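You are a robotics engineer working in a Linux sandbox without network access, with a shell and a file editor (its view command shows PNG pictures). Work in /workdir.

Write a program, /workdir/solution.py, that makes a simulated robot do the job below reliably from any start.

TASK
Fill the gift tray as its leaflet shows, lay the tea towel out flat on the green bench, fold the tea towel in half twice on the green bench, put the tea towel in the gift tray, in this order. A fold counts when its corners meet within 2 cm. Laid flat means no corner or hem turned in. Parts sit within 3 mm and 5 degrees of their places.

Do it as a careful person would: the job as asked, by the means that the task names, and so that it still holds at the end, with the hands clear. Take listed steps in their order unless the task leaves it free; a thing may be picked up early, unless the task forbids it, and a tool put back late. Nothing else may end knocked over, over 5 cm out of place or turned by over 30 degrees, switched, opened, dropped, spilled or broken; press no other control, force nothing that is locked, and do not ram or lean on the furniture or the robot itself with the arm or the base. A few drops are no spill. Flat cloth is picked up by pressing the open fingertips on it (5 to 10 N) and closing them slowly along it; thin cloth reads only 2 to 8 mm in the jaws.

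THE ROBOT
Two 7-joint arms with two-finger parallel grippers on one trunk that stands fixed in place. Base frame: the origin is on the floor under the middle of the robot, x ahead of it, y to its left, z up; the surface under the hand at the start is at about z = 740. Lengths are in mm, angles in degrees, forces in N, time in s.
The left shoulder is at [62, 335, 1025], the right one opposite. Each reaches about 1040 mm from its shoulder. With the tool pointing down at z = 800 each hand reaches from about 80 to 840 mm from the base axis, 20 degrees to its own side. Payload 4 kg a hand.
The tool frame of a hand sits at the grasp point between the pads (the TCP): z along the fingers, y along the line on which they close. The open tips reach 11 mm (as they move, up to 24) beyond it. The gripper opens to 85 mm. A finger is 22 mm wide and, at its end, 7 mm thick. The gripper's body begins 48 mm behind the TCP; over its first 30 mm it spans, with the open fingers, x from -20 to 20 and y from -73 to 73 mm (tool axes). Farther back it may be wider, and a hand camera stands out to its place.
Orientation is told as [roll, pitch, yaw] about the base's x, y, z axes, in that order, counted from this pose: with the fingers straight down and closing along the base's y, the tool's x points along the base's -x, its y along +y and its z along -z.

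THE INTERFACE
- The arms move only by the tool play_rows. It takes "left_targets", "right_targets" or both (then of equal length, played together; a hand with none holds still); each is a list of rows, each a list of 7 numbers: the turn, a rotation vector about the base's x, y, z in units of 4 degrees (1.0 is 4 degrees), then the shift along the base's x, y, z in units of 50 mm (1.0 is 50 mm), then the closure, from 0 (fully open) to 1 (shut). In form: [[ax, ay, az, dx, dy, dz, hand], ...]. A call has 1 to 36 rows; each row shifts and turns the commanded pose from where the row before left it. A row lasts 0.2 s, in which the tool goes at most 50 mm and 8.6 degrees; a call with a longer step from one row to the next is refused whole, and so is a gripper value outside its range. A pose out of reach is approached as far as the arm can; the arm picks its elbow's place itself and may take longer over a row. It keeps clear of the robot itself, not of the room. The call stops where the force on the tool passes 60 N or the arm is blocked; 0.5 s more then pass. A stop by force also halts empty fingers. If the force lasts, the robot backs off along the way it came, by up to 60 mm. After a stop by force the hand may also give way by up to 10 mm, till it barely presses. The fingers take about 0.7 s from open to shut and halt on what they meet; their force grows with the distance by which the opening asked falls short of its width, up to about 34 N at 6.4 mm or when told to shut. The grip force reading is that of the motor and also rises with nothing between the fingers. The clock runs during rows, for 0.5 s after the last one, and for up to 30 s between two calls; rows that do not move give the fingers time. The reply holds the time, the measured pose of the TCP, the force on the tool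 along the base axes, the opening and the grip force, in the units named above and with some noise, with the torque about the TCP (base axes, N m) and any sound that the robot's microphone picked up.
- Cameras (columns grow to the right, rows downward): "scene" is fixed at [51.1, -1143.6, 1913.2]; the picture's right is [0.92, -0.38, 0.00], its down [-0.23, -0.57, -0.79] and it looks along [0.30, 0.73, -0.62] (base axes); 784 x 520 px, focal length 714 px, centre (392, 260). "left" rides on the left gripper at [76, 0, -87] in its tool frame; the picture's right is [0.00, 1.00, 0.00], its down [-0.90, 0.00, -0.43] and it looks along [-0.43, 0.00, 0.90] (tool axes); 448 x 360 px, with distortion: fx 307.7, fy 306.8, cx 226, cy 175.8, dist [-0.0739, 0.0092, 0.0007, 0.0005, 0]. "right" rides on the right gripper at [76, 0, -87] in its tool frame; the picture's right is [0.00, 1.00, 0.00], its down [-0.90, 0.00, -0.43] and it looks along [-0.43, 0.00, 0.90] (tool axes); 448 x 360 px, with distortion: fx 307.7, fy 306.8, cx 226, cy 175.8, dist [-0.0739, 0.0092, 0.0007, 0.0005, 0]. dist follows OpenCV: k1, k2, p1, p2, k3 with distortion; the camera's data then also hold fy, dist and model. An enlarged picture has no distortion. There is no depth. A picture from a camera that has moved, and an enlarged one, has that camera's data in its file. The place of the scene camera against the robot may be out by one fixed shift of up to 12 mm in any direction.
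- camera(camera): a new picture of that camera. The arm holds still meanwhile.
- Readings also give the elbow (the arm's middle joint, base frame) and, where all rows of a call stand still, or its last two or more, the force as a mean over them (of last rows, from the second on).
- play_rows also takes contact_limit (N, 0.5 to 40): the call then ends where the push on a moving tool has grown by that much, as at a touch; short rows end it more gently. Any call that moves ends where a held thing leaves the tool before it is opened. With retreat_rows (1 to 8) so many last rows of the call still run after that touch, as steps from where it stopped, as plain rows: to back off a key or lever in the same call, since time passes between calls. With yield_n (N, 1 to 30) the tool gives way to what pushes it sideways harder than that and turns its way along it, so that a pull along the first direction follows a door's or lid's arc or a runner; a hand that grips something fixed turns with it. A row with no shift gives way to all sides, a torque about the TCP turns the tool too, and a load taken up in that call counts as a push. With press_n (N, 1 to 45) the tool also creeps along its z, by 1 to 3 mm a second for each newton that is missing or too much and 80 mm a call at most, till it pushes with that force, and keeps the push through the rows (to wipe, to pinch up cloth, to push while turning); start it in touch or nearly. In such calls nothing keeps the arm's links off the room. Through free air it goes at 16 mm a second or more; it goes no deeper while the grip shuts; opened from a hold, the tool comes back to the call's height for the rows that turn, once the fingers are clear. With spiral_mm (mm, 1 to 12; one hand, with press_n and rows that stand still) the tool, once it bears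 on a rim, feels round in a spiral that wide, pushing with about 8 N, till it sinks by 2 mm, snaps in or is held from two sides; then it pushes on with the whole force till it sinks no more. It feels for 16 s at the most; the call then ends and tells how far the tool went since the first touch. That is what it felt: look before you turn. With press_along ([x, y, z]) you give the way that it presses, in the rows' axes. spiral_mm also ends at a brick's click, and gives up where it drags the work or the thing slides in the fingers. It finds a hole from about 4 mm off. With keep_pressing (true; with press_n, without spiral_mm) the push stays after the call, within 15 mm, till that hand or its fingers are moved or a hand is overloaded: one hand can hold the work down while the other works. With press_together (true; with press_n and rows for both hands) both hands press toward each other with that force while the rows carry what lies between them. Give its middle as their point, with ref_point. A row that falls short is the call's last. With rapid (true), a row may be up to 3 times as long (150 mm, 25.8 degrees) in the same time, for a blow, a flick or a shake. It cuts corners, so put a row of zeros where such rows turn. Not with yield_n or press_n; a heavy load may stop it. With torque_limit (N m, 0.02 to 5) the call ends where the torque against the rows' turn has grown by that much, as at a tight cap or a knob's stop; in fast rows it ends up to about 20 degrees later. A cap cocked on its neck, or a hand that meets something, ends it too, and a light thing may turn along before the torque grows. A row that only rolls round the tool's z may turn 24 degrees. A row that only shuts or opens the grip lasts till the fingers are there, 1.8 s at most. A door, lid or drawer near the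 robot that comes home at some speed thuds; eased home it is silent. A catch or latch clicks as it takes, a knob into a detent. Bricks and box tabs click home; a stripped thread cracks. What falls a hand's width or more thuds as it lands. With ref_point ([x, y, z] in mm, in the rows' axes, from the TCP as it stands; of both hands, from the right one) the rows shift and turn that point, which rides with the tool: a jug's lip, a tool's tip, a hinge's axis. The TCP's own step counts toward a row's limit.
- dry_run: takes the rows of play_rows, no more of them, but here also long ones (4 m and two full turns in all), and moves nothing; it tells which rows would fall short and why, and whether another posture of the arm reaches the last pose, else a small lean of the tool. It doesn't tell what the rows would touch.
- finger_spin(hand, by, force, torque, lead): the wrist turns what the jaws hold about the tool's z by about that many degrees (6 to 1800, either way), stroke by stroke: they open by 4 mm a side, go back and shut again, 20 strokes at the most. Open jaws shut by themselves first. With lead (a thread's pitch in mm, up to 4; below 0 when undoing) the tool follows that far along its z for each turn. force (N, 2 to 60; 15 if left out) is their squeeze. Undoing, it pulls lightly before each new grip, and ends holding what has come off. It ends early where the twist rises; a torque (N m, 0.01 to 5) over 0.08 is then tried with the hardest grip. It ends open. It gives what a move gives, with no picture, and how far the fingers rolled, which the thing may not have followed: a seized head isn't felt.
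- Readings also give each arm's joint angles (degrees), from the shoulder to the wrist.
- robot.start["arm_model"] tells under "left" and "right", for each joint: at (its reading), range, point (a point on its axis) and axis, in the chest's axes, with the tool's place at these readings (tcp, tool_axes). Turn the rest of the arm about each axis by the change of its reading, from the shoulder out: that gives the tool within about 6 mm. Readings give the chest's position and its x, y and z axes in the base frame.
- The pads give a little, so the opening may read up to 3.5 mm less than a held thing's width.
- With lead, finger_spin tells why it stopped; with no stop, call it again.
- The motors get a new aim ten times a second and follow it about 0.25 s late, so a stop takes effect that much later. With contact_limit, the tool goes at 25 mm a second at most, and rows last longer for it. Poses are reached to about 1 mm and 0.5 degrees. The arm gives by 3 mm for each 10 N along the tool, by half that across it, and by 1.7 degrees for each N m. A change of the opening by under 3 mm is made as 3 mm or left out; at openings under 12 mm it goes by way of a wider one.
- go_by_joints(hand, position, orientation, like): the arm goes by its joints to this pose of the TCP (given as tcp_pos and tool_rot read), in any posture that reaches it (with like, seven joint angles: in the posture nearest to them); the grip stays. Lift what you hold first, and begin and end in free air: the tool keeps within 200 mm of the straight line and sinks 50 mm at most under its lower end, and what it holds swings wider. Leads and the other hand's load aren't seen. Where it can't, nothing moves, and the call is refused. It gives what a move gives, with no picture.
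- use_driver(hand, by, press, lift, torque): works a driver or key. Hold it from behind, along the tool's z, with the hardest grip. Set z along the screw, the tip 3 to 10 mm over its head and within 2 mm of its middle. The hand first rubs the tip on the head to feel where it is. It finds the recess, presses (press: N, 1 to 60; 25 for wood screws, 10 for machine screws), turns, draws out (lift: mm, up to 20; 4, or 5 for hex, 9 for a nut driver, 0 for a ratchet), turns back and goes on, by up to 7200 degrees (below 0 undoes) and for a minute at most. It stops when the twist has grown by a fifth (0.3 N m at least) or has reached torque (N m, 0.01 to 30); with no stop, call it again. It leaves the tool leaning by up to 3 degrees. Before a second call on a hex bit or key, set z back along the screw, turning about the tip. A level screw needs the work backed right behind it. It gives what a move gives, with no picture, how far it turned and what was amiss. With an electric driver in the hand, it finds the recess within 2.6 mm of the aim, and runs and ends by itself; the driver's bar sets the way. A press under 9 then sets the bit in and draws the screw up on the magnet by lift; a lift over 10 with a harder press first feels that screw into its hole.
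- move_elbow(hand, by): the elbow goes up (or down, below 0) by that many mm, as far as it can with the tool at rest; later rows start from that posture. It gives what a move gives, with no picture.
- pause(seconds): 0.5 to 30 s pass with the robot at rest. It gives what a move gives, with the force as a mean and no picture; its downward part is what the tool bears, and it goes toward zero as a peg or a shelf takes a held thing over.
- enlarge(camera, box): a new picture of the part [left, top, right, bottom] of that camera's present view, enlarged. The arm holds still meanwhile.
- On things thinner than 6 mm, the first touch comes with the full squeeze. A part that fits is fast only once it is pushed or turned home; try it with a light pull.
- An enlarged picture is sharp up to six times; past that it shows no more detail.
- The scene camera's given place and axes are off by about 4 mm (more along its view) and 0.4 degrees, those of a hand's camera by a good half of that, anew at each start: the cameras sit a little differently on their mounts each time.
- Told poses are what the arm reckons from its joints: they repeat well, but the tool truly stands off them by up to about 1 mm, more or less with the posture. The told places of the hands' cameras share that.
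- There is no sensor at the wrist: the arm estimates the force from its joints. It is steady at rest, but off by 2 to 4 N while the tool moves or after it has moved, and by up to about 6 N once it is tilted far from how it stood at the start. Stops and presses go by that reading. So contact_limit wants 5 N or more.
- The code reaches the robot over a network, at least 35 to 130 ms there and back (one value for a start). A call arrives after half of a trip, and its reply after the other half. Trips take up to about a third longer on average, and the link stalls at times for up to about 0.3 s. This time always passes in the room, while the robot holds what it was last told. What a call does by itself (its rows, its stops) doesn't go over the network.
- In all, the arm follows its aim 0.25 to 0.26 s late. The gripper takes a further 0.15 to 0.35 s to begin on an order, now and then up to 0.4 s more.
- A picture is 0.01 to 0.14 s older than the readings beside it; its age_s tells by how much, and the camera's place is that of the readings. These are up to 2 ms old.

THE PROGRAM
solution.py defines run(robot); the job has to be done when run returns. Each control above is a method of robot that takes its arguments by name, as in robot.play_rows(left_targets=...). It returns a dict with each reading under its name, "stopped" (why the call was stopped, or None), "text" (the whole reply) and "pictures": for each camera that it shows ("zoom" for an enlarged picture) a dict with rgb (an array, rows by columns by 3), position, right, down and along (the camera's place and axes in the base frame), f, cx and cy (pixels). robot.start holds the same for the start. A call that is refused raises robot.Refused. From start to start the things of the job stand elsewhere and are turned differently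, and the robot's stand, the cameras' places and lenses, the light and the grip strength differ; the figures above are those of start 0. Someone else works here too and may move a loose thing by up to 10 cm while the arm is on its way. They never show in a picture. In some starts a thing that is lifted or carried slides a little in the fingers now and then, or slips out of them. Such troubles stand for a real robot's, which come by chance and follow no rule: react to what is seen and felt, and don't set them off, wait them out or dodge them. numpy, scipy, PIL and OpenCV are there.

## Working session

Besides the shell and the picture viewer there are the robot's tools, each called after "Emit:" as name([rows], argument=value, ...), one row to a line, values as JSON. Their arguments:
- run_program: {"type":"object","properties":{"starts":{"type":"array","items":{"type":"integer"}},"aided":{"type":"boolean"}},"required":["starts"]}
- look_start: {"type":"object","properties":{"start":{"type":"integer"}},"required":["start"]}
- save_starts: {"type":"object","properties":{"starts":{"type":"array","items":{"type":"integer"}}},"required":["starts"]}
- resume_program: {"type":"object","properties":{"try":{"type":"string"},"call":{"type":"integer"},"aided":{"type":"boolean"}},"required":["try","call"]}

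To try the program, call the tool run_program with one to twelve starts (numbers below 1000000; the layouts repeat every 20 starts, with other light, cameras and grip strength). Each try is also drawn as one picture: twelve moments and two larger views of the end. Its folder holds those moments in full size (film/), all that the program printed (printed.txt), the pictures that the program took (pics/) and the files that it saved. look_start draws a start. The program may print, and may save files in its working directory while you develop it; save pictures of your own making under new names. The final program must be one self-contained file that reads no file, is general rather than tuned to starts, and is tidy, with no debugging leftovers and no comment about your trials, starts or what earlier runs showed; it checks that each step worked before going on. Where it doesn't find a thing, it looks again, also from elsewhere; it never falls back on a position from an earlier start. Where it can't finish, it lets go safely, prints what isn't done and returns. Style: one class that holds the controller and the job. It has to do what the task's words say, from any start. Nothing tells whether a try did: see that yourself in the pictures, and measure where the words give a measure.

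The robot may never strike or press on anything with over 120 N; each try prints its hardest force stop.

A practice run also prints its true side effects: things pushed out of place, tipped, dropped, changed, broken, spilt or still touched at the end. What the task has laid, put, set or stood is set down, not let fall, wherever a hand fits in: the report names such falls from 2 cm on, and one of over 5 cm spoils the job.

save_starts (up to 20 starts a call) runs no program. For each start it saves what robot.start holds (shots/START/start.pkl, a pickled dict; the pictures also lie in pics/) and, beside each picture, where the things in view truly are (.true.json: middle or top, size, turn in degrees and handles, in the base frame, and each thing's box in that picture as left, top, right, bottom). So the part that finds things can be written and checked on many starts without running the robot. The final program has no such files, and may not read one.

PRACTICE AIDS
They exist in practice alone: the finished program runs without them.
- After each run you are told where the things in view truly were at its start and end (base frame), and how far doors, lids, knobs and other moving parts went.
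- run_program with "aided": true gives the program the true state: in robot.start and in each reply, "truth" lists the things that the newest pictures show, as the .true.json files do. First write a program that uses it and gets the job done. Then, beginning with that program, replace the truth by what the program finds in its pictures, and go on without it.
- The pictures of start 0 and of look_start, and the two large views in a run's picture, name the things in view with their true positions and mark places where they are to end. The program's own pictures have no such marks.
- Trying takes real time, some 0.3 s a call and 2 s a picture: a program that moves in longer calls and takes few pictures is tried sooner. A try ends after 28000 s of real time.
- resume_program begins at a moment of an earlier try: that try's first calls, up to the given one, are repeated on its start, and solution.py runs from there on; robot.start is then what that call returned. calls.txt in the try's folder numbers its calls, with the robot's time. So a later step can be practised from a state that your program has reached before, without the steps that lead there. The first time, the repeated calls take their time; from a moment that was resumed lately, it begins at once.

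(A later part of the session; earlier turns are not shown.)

```bash
cd /workdir; cat dev/10_head.py dev/20_arms.py
```

```text
"""Fill the gift tray, then spread the tea towel, fold it twice and lay it in the tray.

Lengths are in mm and angles in degrees, in the robot's base frame. A hand's attitude is
(yaw, tilt, lean): a turn about the vertical, about the line on which the fingers close and
across that line. All seeing is done with the cameras on the hands.
"""
import itertools
from collections import namedtuple

import cv2
import numpy as np
from scipy import ndimage, optimize
from scipy.spatial.transform import Rotation

JOBS = ("fill the gift tray", "lay the tea towel out flat", "fold the tea towel twice", "put the tea towel in the tray")

BENCH = 740.0
HANDS = ("left", "right")
SIDE = {"left": 1.0, "right": -1.0}
SHOULDER = {"left": np.array([62.0, 335.0, 1025.0]), "right": np.array([62.0, -335.0, 1025.0])}
CAMERA = np.array([76.0, 0.0, -87.0])  # in the tool frame
CAMERA_PITCH = 25.5
WRIST = 309.0  # from the TCP back to the wrist's bend
FULL_OPENING = 85.0
TIP_FRONT = 8.7  # where the camera sees the fingertips' rounded front edge, along the tool's x
HOME = {  # position, attitude and joint angles
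    "left": ((450.0, 240.0, 1110.0), (90.0, 0.0, 0.0), (22.0, 11.0, 12.0, 84.0, -2.0, 85.0, 77.0)),
    "right": ((470.0, -170.0, 1110.0), (-90.0, 0.0, 0.0), (24.0, 16.0, 0.0, 78.0, 0.0, 86.0, 66.0)),
}
DOWN = np.diag([-1.0, 1.0, -1.0])
UP = np.array([0.0, 0.0, 1.0])

# The map of the bench: cell [i, j] lies at MAP_ORIGIN + CELL * (i, j).
MAP_ORIGIN, MAP_SHAPE, CELL = np.array([140.0, -720.0]), (430, 690), 2.0

# A tint is (log red/green, log blue/green) less that of the bench.
WOOD = (0.38, -0.08)

# rings: (radius, depth under the top) of the edges seen from above; grip: how far the
# fingertips come down the side; spot: radius and depth of the patch that has the tint.
Part = namedtuple("Part", "radius height grip rings tint spot")
PARTS = {
    "tin": Part(25.0, 42.0, 19.0, ((25.0, 0.0),), (0.26, 0.10), (22.0, 3.0)),
    "lid": Part(28.5, 12.0, 9.0, ((28.0, 0.3),), (0.50, -0.30), (26.0, 0.0)),
    "jar": Part(17.0, 58.0, 24.0, ((17.0, 0.3), (14.5, 0.3)), (0.85, 0.14), (9.0, 12.0)),
    "cork": Part(16.5, 22.0, 9.0, ((16.2, 0.3), (16.5, 11.0)), (0.45, -0.12), (14.0, 3.0)),
    "votive": Part(20.0, 40.0, 21.0, ((20.0, 0.0),), (0.46, -0.82), (18.0, 10.0)),
}

# The tray's first axis points from its middle to the insert with the wells.
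TRAY_HALF, TRAY_HEIGHT, TRAY_FLOOR, INSERT_TOP, INSERT_EDGE = 140.0, 30.0, 4.0, 22.0, 60.0
WELLS = {"tin": ((97.0, 81.0), 26.3), "jar": ((97.0, -4.5), 17.7), "votive": ((97.0, -85.0), 21.2)}
CHAMFER = 1.6
COMPARTMENT = (-38.0, 0.0), (188.0, 264.0)  # the free room beside the insert: middle and size

# The leaflet's steps: a part, the well it goes to, and for a closure the part that it is pressed on.
STEPS = (("tin", "tin", None), ("lid", "tin", "tin"), ("jar", "jar", None), ("cork", "jar", "jar"), ("votive", "votive", None))
SEAT = {"tin": 8.0, "lid": 41.0, "jar": 8.0, "cork": 56.0, "votive": 8.0}  # each part's foot over the bench when it is home

LENGTH, WIDTH = 434.0, 290.0  # the towel
DIAGONAL_TRAIL = 305.0  # a towel that is dragged by a corner trails at least this far behind the hand
INSET = 24.0  # how far from its corners a hem is held

# corners: near left, far left, far right, near right; left and ahead: the ways that its sides run.
Shape = namedtuple("Shape", "mask points stripes corners left ahead")
# A pinch at mark + offset, where mark is a point of the outline. The fingers stand this wide open along
# across, and the hand creeps that way as they shut.
Grip = namedtuple("Grip", "mark outward offset across width creep at_corner")


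class Failed(Exception):
    """A step that could not be done."""


class GiftTrayJob:
    def __init__(self, robot):
        self.robot = robot
        self.state = robot.start
        self.closure = {hand: 0.0 for hand in HANDS}
        self.mount_error = {hand: np.zeros(3) for hand in HANDS}
        self.bench_tint = {}
        self.grid = MAP_ORIGIN + CELL * np.stack(np.indices(MAP_SHAPE), -1)
        self.places = {}
        self.placed = []
        self.load = np.zeros((0, 3))
        self.clicked = False
        self.tray = None
        self.heights = None
        self.heap = None
        self.front = None
        self.zone = None
        self.spot = None
        self.steps = []
        self.done = []

    # ------------------------------------------------------------------ moving

    def call(self, control, **arguments):
        reply = getattr(self.robot, control)(**arguments)
        if "left_tcp_pos" in reply:
            self.state = reply
            self.clicked |= any(word in str(reply.get("heard", "")) for word in ("snap", "click"))
        return reply

    def position(self, hand):
        return np.array(self.state[hand + "_tcp_pos"], float)

    def axes(self, hand):
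        return Rotation.from_euler("xyz", self.state[hand + "_tool_rot"], degrees=True).as_matrix() @ DOWN

    def attitude(self, hand):
        return np.array(self.state[hand + "_tool_rot"][::-1], float)

    def opening(self, hand):
        return self.state[hand + "_opening"]

    @staticmethod
    def axes_of(attitude):
        return Rotation.from_euler("xyz", np.asarray(attitude, float)[..., ::-1], degrees=True).as_matrix() @ DOWN

    @staticmethod
    def wrap(angle):
        return (angle + 180.0) % 360.0 - 180.0

    @staticmethod
    def heading(vector):
        return np.degrees(np.arctan2(vector[1], vector[0]))

    @staticmethod
    def direction(angle):
        return np.array([np.cos(np.radians(angle)), np.sin(np.radians(angle))])

    @staticmethod
    def unit(vector):
        return np.asarray(vector, float) / max(np.linalg.norm(vector), 1e-9)

    @staticmethod
    def leftward(vector):
        return np.array([-vector[1], vector[0]], float)

    @staticmethod
    def at(point, height):
        return np.array([point[0], point[1], height], float)

    @staticmethod
    def other(hand):
        return "right" if hand == "left" else "left"

    def tip(self, hand):
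        """Where the shut fingertips are."""
        return self.position(hand) + self.tip_length(0.0) * self.axes(hand)[:, 2]

    def pose(self, tip, attitude, opening=0.0):
        """The pose that has the middle between the fingertips at this point."""
        return np.asarray(tip, float) - self.tip_length(opening) * self.axes_of(attitude)[:, 2], np.asarray(attitude, float)

    def leaning(self, yaw, lean):
        """The attitude of a hand whose wrist leans from over the fingertips; lean is a level vector as long as the angle."""
        turn = Rotation.from_rotvec(self.at(self.leftward(lean), 0.0), degrees=True)
        return (turn * Rotation.from_euler("z", yaw, degrees=True)).as_euler("xyz", degrees=True)[::-1]

    def upright(self, hand):
        """A hand's attitude as the yaw and the lean that leaning takes."""
        axes = self.axes(hand)
        lean = -self.unit(axes[:2, 2]) * np.degrees(np.arccos(min(-axes[2, 2], 1.0)))
        return self.heading(-(self.axes_of(self.leaning(0.0, -lean)) @ DOWN @ axes)[:, 0]), lean

    def free_yaw(self, hand, position, yaw):
        """The yaw counted from the middle of the range that the last joint has at this place."""
        middle = self.heading(position[:2] - SHOULDER[hand][:2]) + (192.0 if hand == "left" else -192.0)
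        return self.wrap(yaw - middle)

    def yaw_change(self, hand, position, yaw):
        """The turn that leads to this yaw at this place and keeps the last joint in its range."""
        here, now = self.position(hand), self.attitude(hand)[0]
        swing = self.wrap(self.heading(position[:2] - SHOULDER[hand][:2]) - self.heading(here[:2] - SHOULDER[hand][:2]))
        joint = self.state[hand + "_joint angles"][6] * (-1.0 if hand == "left" else 1.0)
        turns = self.wrap(yaw - now) + np.array([0.0, -360.0, 360.0])
        return turns[np.argmin(np.maximum(np.abs(joint + turns - swing), 160.0) + 0.01 * np.abs(turns))]

    def reaches(self, hand, position, attitude):
        """Whether the arm has this pose well within its range."""
        wrist = position - WRIST * self.axes_of(attitude)[:, 2] - SHOULDER[hand]
        return 265.0 < np.linalg.norm(wrist) < 715.0 and abs(self.free_yaw(hand, position, attitude[0])) < 145.0

    def play(self, paths, still=0, **options):
        """Takes each hand through its list of (position, attitude) poses, one pose a row."""
        rows = {}
        for hand, path in paths.items():
            position, axes, rows[hand] = self.position(hand), self.axes(hand), []
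            for target, attitude in path:
                turned = self.axes_of(attitude)
                turn = np.degrees(Rotation.from_matrix(turned @ axes.T).as_rotvec())
                rows[hand].append([*(turn / 4.0), *((target - position) / 50.0), self.closure[hand]])
                position, axes = target, turned
            rows[hand] += [[0.0] * 6 + [self.closure[hand]]] * still
        return self.play_rows(rows, **options)

    def play_rows(self, rows, **options):
        count = len(next(iter(rows.values())))
        size = int(np.ceil(count / np.ceil(count / 36)))
        for first in range(0, count, size):
            targets = {hand + "_targets": np.array(part[first:first + size], float).tolist() for hand, part in rows.items()}
            reply = self.call("play_rows", **targets, **options)
            if reply["stopped"]:
                break
        return reply

    def move(self, goals, step=45.0, still=0, **options):
        """Moves the hands together on straight lines; a goal is (position, attitude), None keeps either."""
        spans, count = {}, 1
        for hand, (position, attitude) in goals.items():
            here, now = self.position(hand), self.attitude(hand)
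            position = here if position is None else np.asarray(position, float)
            turn = np.zeros(3)
            if attitude is not None:
                turn = np.array([self.yaw_change(hand, position, attitude[0]), *(np.array(attitude[1:]) - now[1:])])
            spans[hand] = here, position - here, now, turn
            sweep = np.hypot(abs(turn[0]) + 0.5 * abs(turn[2]), np.abs(turn[1:]).sum())
            count = max(count, int(np.ceil(max(np.linalg.norm(position - here) / step, sweep / 8.0))))
        parts = np.arange(1, count + 1) / count
        paths = {hand: [(here + part * shift, now + part * turn) for part in parts] for hand, (here, shift, now, turn) in spans.items()}
        return self.play(paths, still, **options)

    def go(self, hand, position=None, attitude=None, **options):
        return self.move({hand: (position, attitude)}, **options)

    def shift(self, hand, by, **options):
        return self.go(hand, self.position(hand) + by, **options)

    def settle(self, *hands):
        return self.play({hand: [] for hand in hands}, still=2)

    def set_opening(self, hands, width, rows=1):
        """Takes the fingers to this width, in as many rows."""
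        target = float(np.clip(1.0 - width / FULL_OPENING, 0.0, 1.0))
        steps = {hand: np.linspace(1.0 - min(self.opening(hand) / FULL_OPENING, 1.0), target, rows + 1)[1:] for hand in hands}
        self.closure.update({hand: target for hand in hands})
        return self.play_rows({hand: [[0.0] * 6 + [value] for value in steps[hand]] for hand in hands})
```

```bash
cd /workdir; cat dev/70_cloth.py
```

```text
    # ------------------------------------------------------------------ handling cloth

    def corner_grip(self, corner, inward, depth=INSET, width=64.0):
        """A grip across a corner, with a finger on the bench on either side of it."""
        return Grip(corner, -inward, depth * inward, self.leftward(inward), width, 0.0, True)

    def tip_grip(self, shape, tip):
        """A grip across a tip of the outline."""
        return self.corner_grip(tip, self.unit(self.grid[shape.mask & (np.linalg.norm(self.grid - tip, axis=-1) < 45.0)].mean(axis=0) - tip))

    def hem_grips(self, first, second, inward):
        """Grips at the left and the right end of a hem, each with one finger on the bench and one on the cloth."""
        along = self.unit(first - second)
        return {hand: Grip(end, self.unit(side * along - inward), 10.0 * inward - side * INSET * along, inward, 40.0, 10.0, True)
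                for (hand, side), end in zip(SIDE.items(), (first, second))}

    def ridge_grips(self, first, second):
        """Grips at the two ends of a line across the towel, which raise it to a ridge."""
        along = self.unit(first - second)
        return {hand: Grip(end, side * along, -16.0 * side * along, self.leftward(along), 62.0, 0.0, False)
                for (hand, side), end in zip(SIDE.items(), (first, second))}

    def grip_attitude(self, hand, grip):
        """The attitude for a grip that leaves room around the hand, with the camera outward if it may be; None if there is none."""
        tip = self.at(grip.mark + grip.offset, BENCH + 6.0)
        columns, options = self.obstacles(tip, towel=False), [(-np.inf, None)]
        for yaw, tilt in itertools.product(self.heading(grip.across) + np.array([90.0, -90.0]), (0.0, 14.0, -14.0)):
            position, attitude = self.pose(tip, (yaw, tilt, 0.0), grip.width)
            room = self.clearance(columns, position, attitude, grip.width)
            if self.reaches(hand, position, attitude) and room > 1.0 and tip[0] > self.front + 10.0:
                options.append((min(room, 8.0) - 0.3 * abs(tilt) - 3.0 * self.direction(yaw) @ grip.outward, attitude))
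        return max(options, key=lambda option: option[0])[1]

    def pinch(self, grips, shape):
        """Looks at each place from close by, presses the open fingertips down there and shuts them slowly."""
        attitudes = {hand: self.grip_attitude(hand, grip) for hand, grip in grips.items()}
        if any(attitude is None for attitude in attitudes.values()):
            raise Failed("the towel lies out of reach")

        def poses(height):
            return {hand: self.pose(self.at(grip.mark + grip.offset, height), attitudes[hand], grip.width) for hand, grip in grips.items()}

        self.move({hand: (self.at(pose[0], max(self.position(hand)[2] - 150.0, 900.0)), pose[1]) for hand, pose in poses(850.0).items()})
        self.move(poses(850.0), still=2)
        grips = {hand: grip._replace(mark=self.find_mark(hand, grip, shape)) for hand, grip in grips.items()}
        self.closure.update({hand: 1.0 - grip.width / FULL_OPENING for hand, grip in grips.items()})
        self.move(poses(BENCH + 35.0), step=25.0, still=1)
        self.move(poses(BENCH + 5.0), step=12.0)
        for _ in range(4):
            if self.gather(grips):
                break
        self.debug_held('pinched', grips)  #DBG
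        self.check_hold(grips)

    def gather(self, grips):
        """Shuts the fingers while they press on the bench. False if a fold that gave way cut this short."""
        self.play({hand: [] for hand in grips}, still=4, press_n=8, press_along=[0.0, 0.0, -1.0])
        rows = {}
        for hand, grip in grips.items():
            start = min(self.opening(hand), grip.width)
            widths = np.r_[np.linspace(start, min(start, 8.0), 9), np.zeros(4)]
            creeps = -np.diff(widths, prepend=start) * grip.creep / grip.width
            rows[hand] = [[0.0, 0.0, 0.0, *(creep * grip.across / 50.0), 0.0, 1.0 - width / FULL_OPENING] for creep, width in zip(creeps, widths)]
            self.closure[hand] = 1.0
        if self.play_rows(rows, press_n=8, press_along=[0.0, 0.0, -1.0])["stopped"]:
            return False
        for _ in range(5):
            if min(self.state[hand + "_gripper_force"] for hand in grips) < 14.0:
                self.play({hand: [] for hand in grips}, still=4)
                self.note('R waited', [(self.opening(h), self.state[h + "_gripper_force"]) for h in grips])  #DBG
        return True

    def holds_cloth(self, hand):
        return self.closure[hand] == 1.0 and 0.9 < self.opening(hand) < 25.0

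    def check_hold(self, hands):
        if not all(self.holds_cloth(hand) for hand in hands):
            raise Failed("the towel is not in the fingers")

    def carry(self, goals, **options):
        """Moves the fingertips of hands that hold cloth to (point, attitude) goals."""
        poses = {hand: self.pose(np.asarray(tip, float), self.attitude(hand) if attitude is None else attitude) for hand, (tip, attitude) in goals.items()}
        for _ in range(4):
            stopped = self.move(poses, **options)["stopped"]
            self.check_hold(goals)
            if not stopped:
                return
        raise Failed("the arm is held up")

    def bar(self):
        """The line between the fingertips of the two hands: its middle, the way that it faces and its length."""
        line = (self.tip("left") - self.tip("right"))[:2]
        return (self.tip("left") + self.tip("right"))[:2] / 2, self.heading(line) - 90.0, np.linalg.norm(line)

    def sweep(self, middle, height, facing=None, span=None, lean=(0.0, 0.0), step=20.0, **options):
        """Moves the two hands as if they held the ends of a bar."""
        for _ in range(4):
            here, faces, length = self.bar()
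            turn = 0.0 if facing is None else self.wrap(facing - faces)
            starts = {hand: np.array([*here, self.tip(hand)[2], 0.0, length, *self.upright(hand)[1]]) for hand in HANDS}
            goal = np.array([*middle, height, turn, span or length, *lean])
            change = np.max([np.abs(goal - start) for start in starts.values()], axis=0)
            count = int(np.ceil(max((np.linalg.norm(change[:3]) + change[4] / 2) / step, (change[3] + np.linalg.norm(change[5:])) / 5.0, 1.0)))
            paths = {hand: [self.pose(row[:3] + self.at(side * row[4] / 2 * self.direction(faces + row[3] + 90.0), 0.0),
                                      self.leaning(self.upright(hand)[0] + row[3], row[5:]))
                            for row in np.linspace(starts[hand], goal, count + 1)[1:]] for hand, side in SIDE.items()}
            stopped = self.play(paths, **options)["stopped"]
            self.check_hold(HANDS)
            if not stopped or "contact_limit" in options:
                return
        raise Failed("the arms are held up")

    def draw_down(self, start, end, drop, lean, floor=BENCH):
        """Lays cloth that hangs over start out toward end; it comes down on a shallow line, so that its hem trails."""
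        way = self.unit(end - start)
        run = np.linalg.norm(end - start)
        self.sweep(start + 0.3 * run * way, floor + drop - 0.2 * run, lean=lean, step=16.0)
        self.sweep(end - 35.0 * way, floor + 28.0, lean=lean, step=18.0)
        self.sweep(end, floor + 8.0, lean=lean, step=12.0, still=1)
        self.debug_held('down', HANDS)  #DBG

    def let_go(self, way, width, steps):
        """Opens and draws the fingers off; a step is (how far onward, how far up, the share of the lean that is left)."""
        self.closure.update(dict.fromkeys(HANDS, 1.0 - width / FULL_OPENING))
        self.play({hand: [self.pose(self.tip(hand) + self.at(on * way, up), self.leaning(self.upright(hand)[0], share * self.upright(hand)[1]))
                          for on, up, share in steps] for hand in HANDS})

    def stroke_off(self, way):
        """Lets go of a ridge and strokes it over, so that it falls onward."""
        self.let_go(way, 14.0, [(0, 1, 1.0), (0, 2, 1.0), (0, 3, 1.0), (0, 4, 1.0)])
        self.let_go(way, 20.0, [(6, 3, 0.95), (14, 7, 0.85), (24, 13, 0.75), (35, 23, 0.65), (45, 40, 0.5), (45, 65, 0.35)])

    def lift_off(self, way):
        """Lets go of a hem where it lies."""
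        self.let_go(way, 38.0, [(0, 0, 1.0), (0, 1, 1.0), (0, 2, 1.0), (0, 3, 1.0), (4, 10, 1.0), (12, 25, 1.0), (20, 45, 1.0), (20, 70, 1.0)])

    def iron(self, points):
        """Presses curled corners flat with the shut fingertips."""
        self.closure.update(dict.fromkeys(points, 1.0))
        for height, step in ((60.0, 45.0), (8.0, 15.0)):
            self.move({hand: self.pose(self.at(point, BENCH + height), (self.upright(hand)[0], 0.0, 0.0)) for hand, point in points.items()}, step=step, still=1)
        self.play({hand: [] for hand in points}, still=4, press_n=10)
        self.move({hand: (self.position(hand) + 40.0 * UP, None) for hand in points}, step=20.0)

    def free_hands(self):
        """Sets cloth that is still held down on the free part of the bench, opens and lifts the hands."""
        hands = [hand for hand in HANDS if self.holds_cloth(hand)]
        if hands:
            middle = np.mean([self.tip(hand) for hand in hands], axis=0)
            if middle[2] > BENCH + 45.0:
                over = np.clip(middle[:2], self.spot - (30.0, 100.0), self.spot + (60.0, 100.0)) - middle[:2]
                self.move({hand: (self.position(hand) + self.at(over, 0.0), None) for hand in hands}, step=30.0)
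                self.move({hand: (self.position(hand) - (middle[2] - BENCH - 30.0) * UP, None) for hand in hands}, step=30.0)
            self.set_opening(hands, 40.0, rows=3)
        self.rise(900.0)

    def park(self, hand):
        """Takes a hand out of the other's way."""
        self.go(hand, (420.0, 290.0, 1100.0) if hand == "left" else (380.0, -620.0, 1100.0), (-90.0 * SIDE[hand], 0.0, 0.0))

    # ------------------------------------------------------------------ the towel's steps

    def pack_towel(self):
        """Looks at the towel and does the step that its shape calls for, till it lies folded in the tray."""
        self.plan_bench()
        folds, refolds = -1, 0
        for _ in range(45):
            try:
                shape = self.view_towel()
                reached = next((count for count in (folds + 1, folds) if 0 <= count <= 2 and self.is_folded(shape, count)), -1)
                refolds = refolds + 1 if reached == folds else 0
                folds = reached if refolds < 4 else -1
                self.done[1:] = JOBS[1:1 + (folds > -1) + (folds > 1)]
                self.note('R STATE', self.n, round(self.state['t']), 'folds', folds, self.steps[-3:])  #DBG
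                if (self.fold_first, self.fold_second, self.put_in_tray, self.spread_out)[folds](shape):
                    return
            except (Failed, self.robot.Refused) as trouble:
                print("trying again:", trouble)
                self.note('R TROUBLE', self.n, trouble)  #DBG
                self.steps.append("trouble")
                self.free_hands()
        raise Failed("the towel could not be managed")

    def spread_out(self, shape):
        """One step toward a flat towel: lays it out by a long hem if one shows, else by two opposite corners."""
        recent = [step for step in self.steps if step != "trouble"]
        hem = self.find_hem(shape) if recent[-4:] != ["hem"] * 4 else None
        if hem is not None:
            self.steps.append("hem")
            self.pinch(self.hem_grips(*hem), shape)
            self.lay_out(LENGTH - 2 * INSET, WIDTH - 24.0, hem[2][0] < 0.0)
        else:
            self.steps.append("diagonal")
            self.take_diagonal(shape)
            self.lay_out(np.hypot(LENGTH, WIDTH) - 2 * INSET - 15.0, WIDTH - 65.0, True)

    def take_diagonal(self, shape):
        """Passes the towel from hand to hand by its trailing end till the two hold opposite corners."""
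        middle = self.grid[shape.mask].mean(axis=0)
        tips = sorted(self.tips_of(shape), key=lambda tip: -np.linalg.norm(tip - middle))
        grips = [(hand, self.tip_grip(shape, tip)) for tip in tips for hand in HANDS[::-1]]
        usable = [(hand, grip) for hand, grip in grips if self.grip_attitude(hand, grip) is not None]
        if not usable:
            raise Failed("the towel lies out of reach")
        hand, grip = usable[self.steps[-6:].count("trouble") % len(usable)]
        self.park(self.other(hand))
        self.pinch({hand: grip}, shape)
        self.carry({hand: (self.at(self.tip(hand), 900.0), None)}, step=35.0)
        for _ in range(4):
            grip, shape = self.trail(hand)
            holder, hand = hand, self.other(hand)
            length = np.linalg.norm(grip.mark - self.tip(holder)[:2])
            self.pinch({hand: grip}, shape)
            self.note('R tail at', round(length))  #DBG
            self.carry({hand: (self.tip(hand) + (0.0, 25.0 * SIDE[holder], 130.0), None)}, step=30.0)
            if length > DIAGONAL_TRAIL:
                return
            self.carry({each: ((450.0, self.spot[1] + 125.0 * SIDE[each], height), (-90.0 * SIDE[each], 0.0, 0.0))
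                        for each, height in ((holder, 960.0), (hand, 1040.0))}, step=35.0)
            self.set_opening([holder], 60.0, rows=2)
            self.go(holder, self.position(holder) + (0.0, 60.0 * SIDE[holder], 60.0))
            self.park(holder)
        raise Failed("no two opposite corners were found")

    def trail(self, hand):
        """Lets the towel hang from one hand and drags its lowest corner along the bench. Gives the grip for that corner."""
        side, other = SIDE[hand], self.other(hand)
        start, end = (self.zone[0] + 85.0, self.zone[1] - 25.0) if hand == "left" else (self.zone[1] - 85.0, self.zone[0] + 15.0)
        start, end = np.array([self.spot[0] - 20.0, start]), np.array([self.spot[0] - 10.0, end])
        reach, yaw = SHOULDER[hand][:2] - start, -90.0 * side
        lean = np.clip(0.15 * (np.linalg.norm(reach) - 480.0), 12.0, 50.0)
        self.carry({hand: (self.at(self.spot, 1200.0), self.leaning(yaw, 25.0 * self.unit(reach)))}, step=40.0)
        self.carry({hand: (self.at(start, 1255.0), self.leaning(yaw, lean * self.unit(reach)))}, step=30.0, still=3)
        self.debug_held('hanging', [hand])  #DBG
        self.carry({hand: (self.at(end, 1000.0), (yaw, 0.0, 0.0))}, step=26.0)
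        self.closure[other] = 0.0
        self.go(other, (450.0, end[1] - 400.0 * side, 1080.0), (-yaw, 8.0, 0.0), still=2)
        shape = self.shape_of([self.picture(other)])
        lying = shape.points[(end[1] - shape.points[:, 1]) * side > 60.0] if shape else []
        if not len(lying):
            raise Failed("the towel's end does not lie on the bench")
        return self.tip_grip(shape, self.extreme(lying, lying[np.argmax(np.linalg.norm(lying - end, axis=1))] - end)), shape

    def lay_out(self, span, drop, away):
        """Lifts the towel by the two points in the hands, stretches it and draws it onto the bench.

        Drawn away from the robot, its hem is first let down in front of the bench and comes up over the edge.
        """
        middle, _, length = self.bar()
        y = self.spot[1]
        self.sweep(middle, 900.0, span=min(length, span) - 15.0, step=30.0)
        self.sweep((450.0, y), BENCH + drop + 80.0, 0.0, step=30.0)
        self.sweep((450.0, y), BENCH + drop + 80.0, 0.0, span, step=5.0, contact_limit=6)
        self.debug_held(f'stretched {self.bar()[2]:.0f}', HANDS)  #DBG
        if away:
            way, start, end = np.array([1.0, 0.0]), np.array([self.front - 45.0, y]), np.array([self.spot[0] + WIDTH / 2 - 18.0, y])
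            self.sweep(start, BENCH + drop + 50.0, 0.0, lean=25.0 * way, step=25.0, still=3)
            self.sweep(start, BENCH + drop - 35.0, 0.0, lean=25.0 * way)
            self.sweep(start + 0.45 * (end - start), BENCH + 85.0, lean=15.0 * way)
            self.sweep(end - 35.0 * way, BENCH + 28.0)
            self.sweep(end, BENCH + 6.0, step=12.0, still=1)
        else:
            way, start, end = np.array([-1.0, 0.0]), np.array([self.spot[0] + WIDTH / 2 + 5.0, y]), np.array([self.spot[0] - WIDTH / 2 + 25.0, y])
            self.sweep(start, BENCH + drop + 20.0, 0.0, step=25.0, still=3)
            self.draw_down(start, end, drop + 20.0, (0.0, 0.0))
        self.lift_off(way)

    def fold(self, shape, ends, facing, start, end, drop):
        """Raises the line between two points of the outline to a ridge, lets both halves hang from it and lays them down together."""
        self.steps.append("fold")
        self.pinch(self.ridge_grips(*ends), shape)
        middle, _, span = self.bar()
        way = self.unit(end - start)
        self.sweep(middle, BENCH + drop + 30.0, span=span, step=18.0)
        self.sweep(start, BENCH + drop + 20.0, facing, span, 10.0 * way, step=22.0, still=3)
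        self.debug_held('hang', HANDS)  #DBG
        self.draw_down(start, end, drop + 20.0, 28.0 * way)
        self.stroke_off(way)

    def fold_first(self, shape):
        """Brings the short hems together."""
        (a, b, c, d), y = shape.corners, self.spot[1]
        self.fold(shape, ((b + c) / 2, (a + d) / 2), 0.0, np.array([self.front + 15.0, y]).clip(min=(270.0, y)), np.array([545.0, y]), LENGTH / 2 - 22.0)

    def fold_second(self, shape):
        """Brings the two pairs of corners together."""
        (a, b, c, d), y = shape.corners, self.spot[1]
        self.fold(shape, ((b + c) / 2, (a + d) / 2), -90.0, np.array([435.0, y - 80.0]), np.array([435.0, y + 120.0]), WIDTH / 2 - 22.0)

    def put_in_tray(self, shape):
        """Takes the packet across the two ends of its back, where every layer is caught, and draws it into the tray."""
        self.steps.append("tray")
        (near, far, _, _), left, ahead = shape.corners, shape.left, shape.ahead
        self.pinch({"left": self.corner_grip(far, self.unit(-left - ahead), 27.0, 80.0),
                    "right": self.corner_grip(near, self.unit(ahead - left), 27.0, 80.0)}, shape)
        way = self.direction(self.tray[2])
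        way *= np.sign(way[1])
        middle, _, span = self.bar()
        centre, drop = self.tray_point(COMPARTMENT[0]), WIDTH / 2 - 15.0
        start, end = centre - (COMPARTMENT[1][0] / 2 + 5.0) * way, centre + (WIDTH / 4 - 8.0) * way
        lean = self.tray_lean(end, way, span)
        self.sweep(middle - 50.0 * left, BENCH + 80.0, span=span, step=16.0)
        self.sweep(middle - 70.0 * left, BENCH + drop + 115.0, span=span, step=18.0)
        self.debug_held('packet', HANDS)  #DBG
        self.sweep(start + 15.0 * way, BENCH + drop + 115.0, self.heading(way) - 180.0, span, lean, step=18.0, still=3)
        self.sweep(start + 15.0 * way, BENCH + drop + 25.0, span=span, lean=lean, step=14.0)
        self.debug_held('over tray', HANDS)  #DBG
        self.draw_down(start + 15.0 * way, end, drop + 20.0, lean, BENCH + TRAY_FLOOR + 2.0)
        self.let_go(way, 30.0, [(0, 0, 1.0), (0, 1, 1.0), (0, 2, 1.0), (0, 3, 1.0), (-3, 10, 1.0), (-8, 25, 1.0), (-15, 45, 1.0), (-30, 80, 1.0), (-50, 120, 1.0)])
        return self.lies_in_tray()

    def tray_lean(self, end, way, span):
        """How far the hands have to lean back from the wall for the right one to reach into the tray."""
        tip = self.at(end + span / 2 * self.leftward(way), BENCH + 12.0)
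        yaw = self.upright("right")[0]
        return next((-angle * way for angle in np.arange(15.0, 45.0, 2.5) if self.reaches("right", *self.pose(tip, self.leaning(yaw, -angle * way)))), -45.0 * way)

    def lies_in_tray(self):
        middle = self.tray_point(COMPARTMENT[0])
        self.closure["left"] = 0.0
        self.move({"left": (self.at(middle - (-20.0, 60.0), 1040.0), (180.0, 0.0, 0.0)), "right": ((400.0, -150.0, 1000.0), (0.0, 0.0, 0.0))}, still=2)
        shape = self.shape_of([self.picture("left")], BENCH + 10.0)
        if shape is None:
            return False
        inside = (np.abs(self.in_tray_frame(self.grid[shape.mask]) - COMPARTMENT[0]) < np.array(COMPARTMENT[1]) / 2 + 12.0).all(axis=1)
        area = shape.mask.sum() * CELL ** 2 / (LENGTH * WIDTH / 4)
        self.note('R in tray', round(inside.mean(), 3), round(area, 2)); self.is_folded(shape, 2)  #DBG
        return inside.mean() > 0.9 and 0.75 < area < 1.2

    # ------------------------------------------------------------------ the job

    def run(self):
        try:
            self.fill_tray()
            self.done.append(JOBS[0])
            self.pack_towel()
            self.done = list(JOBS)
        except (Failed, self.robot.Refused) as trouble:
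            print("stopped:", trouble)
        try:
            self.free_hands()
            self.rise(1000.0)
        except self.robot.Refused as trouble:
            print("the hands could not be cleared:", trouble)
        undone = [job for job in JOBS if job not in self.done]
        print("not done: " + "; ".join(undone) if undone else "all done")
```

Emit:
resume_program(try="runs/015_start7", call=294, aided=true)

```text
start 7: the program ran to its end; ended at 547 s after 104 calls; force stops 0; side effects: none; picture: runs/057_start7/film.png
truly, at the start (base frame, mm): gift tray middle [419.0, 304.0, 755.0], turned -96.0 degrees; candle tin middle [538.0, 96.0, 761.0], turned -69.0 degrees; match jar middle [608.0, 135.0, 769.0], turned -74.0 degrees; beeswax votive middle [452.0, 69.0, 765.0], turned 117.0 degrees; tin lid middle [286.0, 15.0, 746.0], turned -87.0 degrees; jar cork middle [370.0, 39.0, 751.0], turned 32.0 degrees; tea towel middle [380.0, -123.0, 761.0], its own corners [[476.0, -21.0, 751.0], [485.0, -76.0, 746.0], [312.0, -248.0, 741.0], [407.0, -42.0, 762.0]], 21% lying open; green bench top [588.0, -244.0, 740.0], turned -90.0 degrees; gift tray top [422.0, 342.0, 744.0], turned -96.0 degrees; gift tray leaflet middle [761.0, 136.0, 873.0], turned -94.0 degrees
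truly, at the end (base frame, mm): gift tray middle [419.0, 304.0, 755.0], turned -96.0 degrees; match jar middle [406.0, 209.0, 777.0], turned -74.0 degrees; beeswax votive middle [325.0, 217.0, 773.0], turned 117.0 degrees; tin lid middle [491.0, 201.0, 787.0], turned -87.0 degrees; jar cork middle [406.0, 209.0, 808.0], turned 32.0 degrees; tea towel middle [438.0, 361.0, 755.0], its own corners [[337.0, 332.0, 748.0], [322.0, 340.0, 745.0], [336.0, 321.0, 747.0], [349.0, 306.0, 748.0]], 23% lying open; green bench top [588.0, -244.0, 740.0], turned -90.0 degrees; gift tray top [423.0, 342.0, 744.0], turned -96.0 degrees; gift tray leaflet middle [761.0, 136.0, 873.0], turned -94.0 degrees
```

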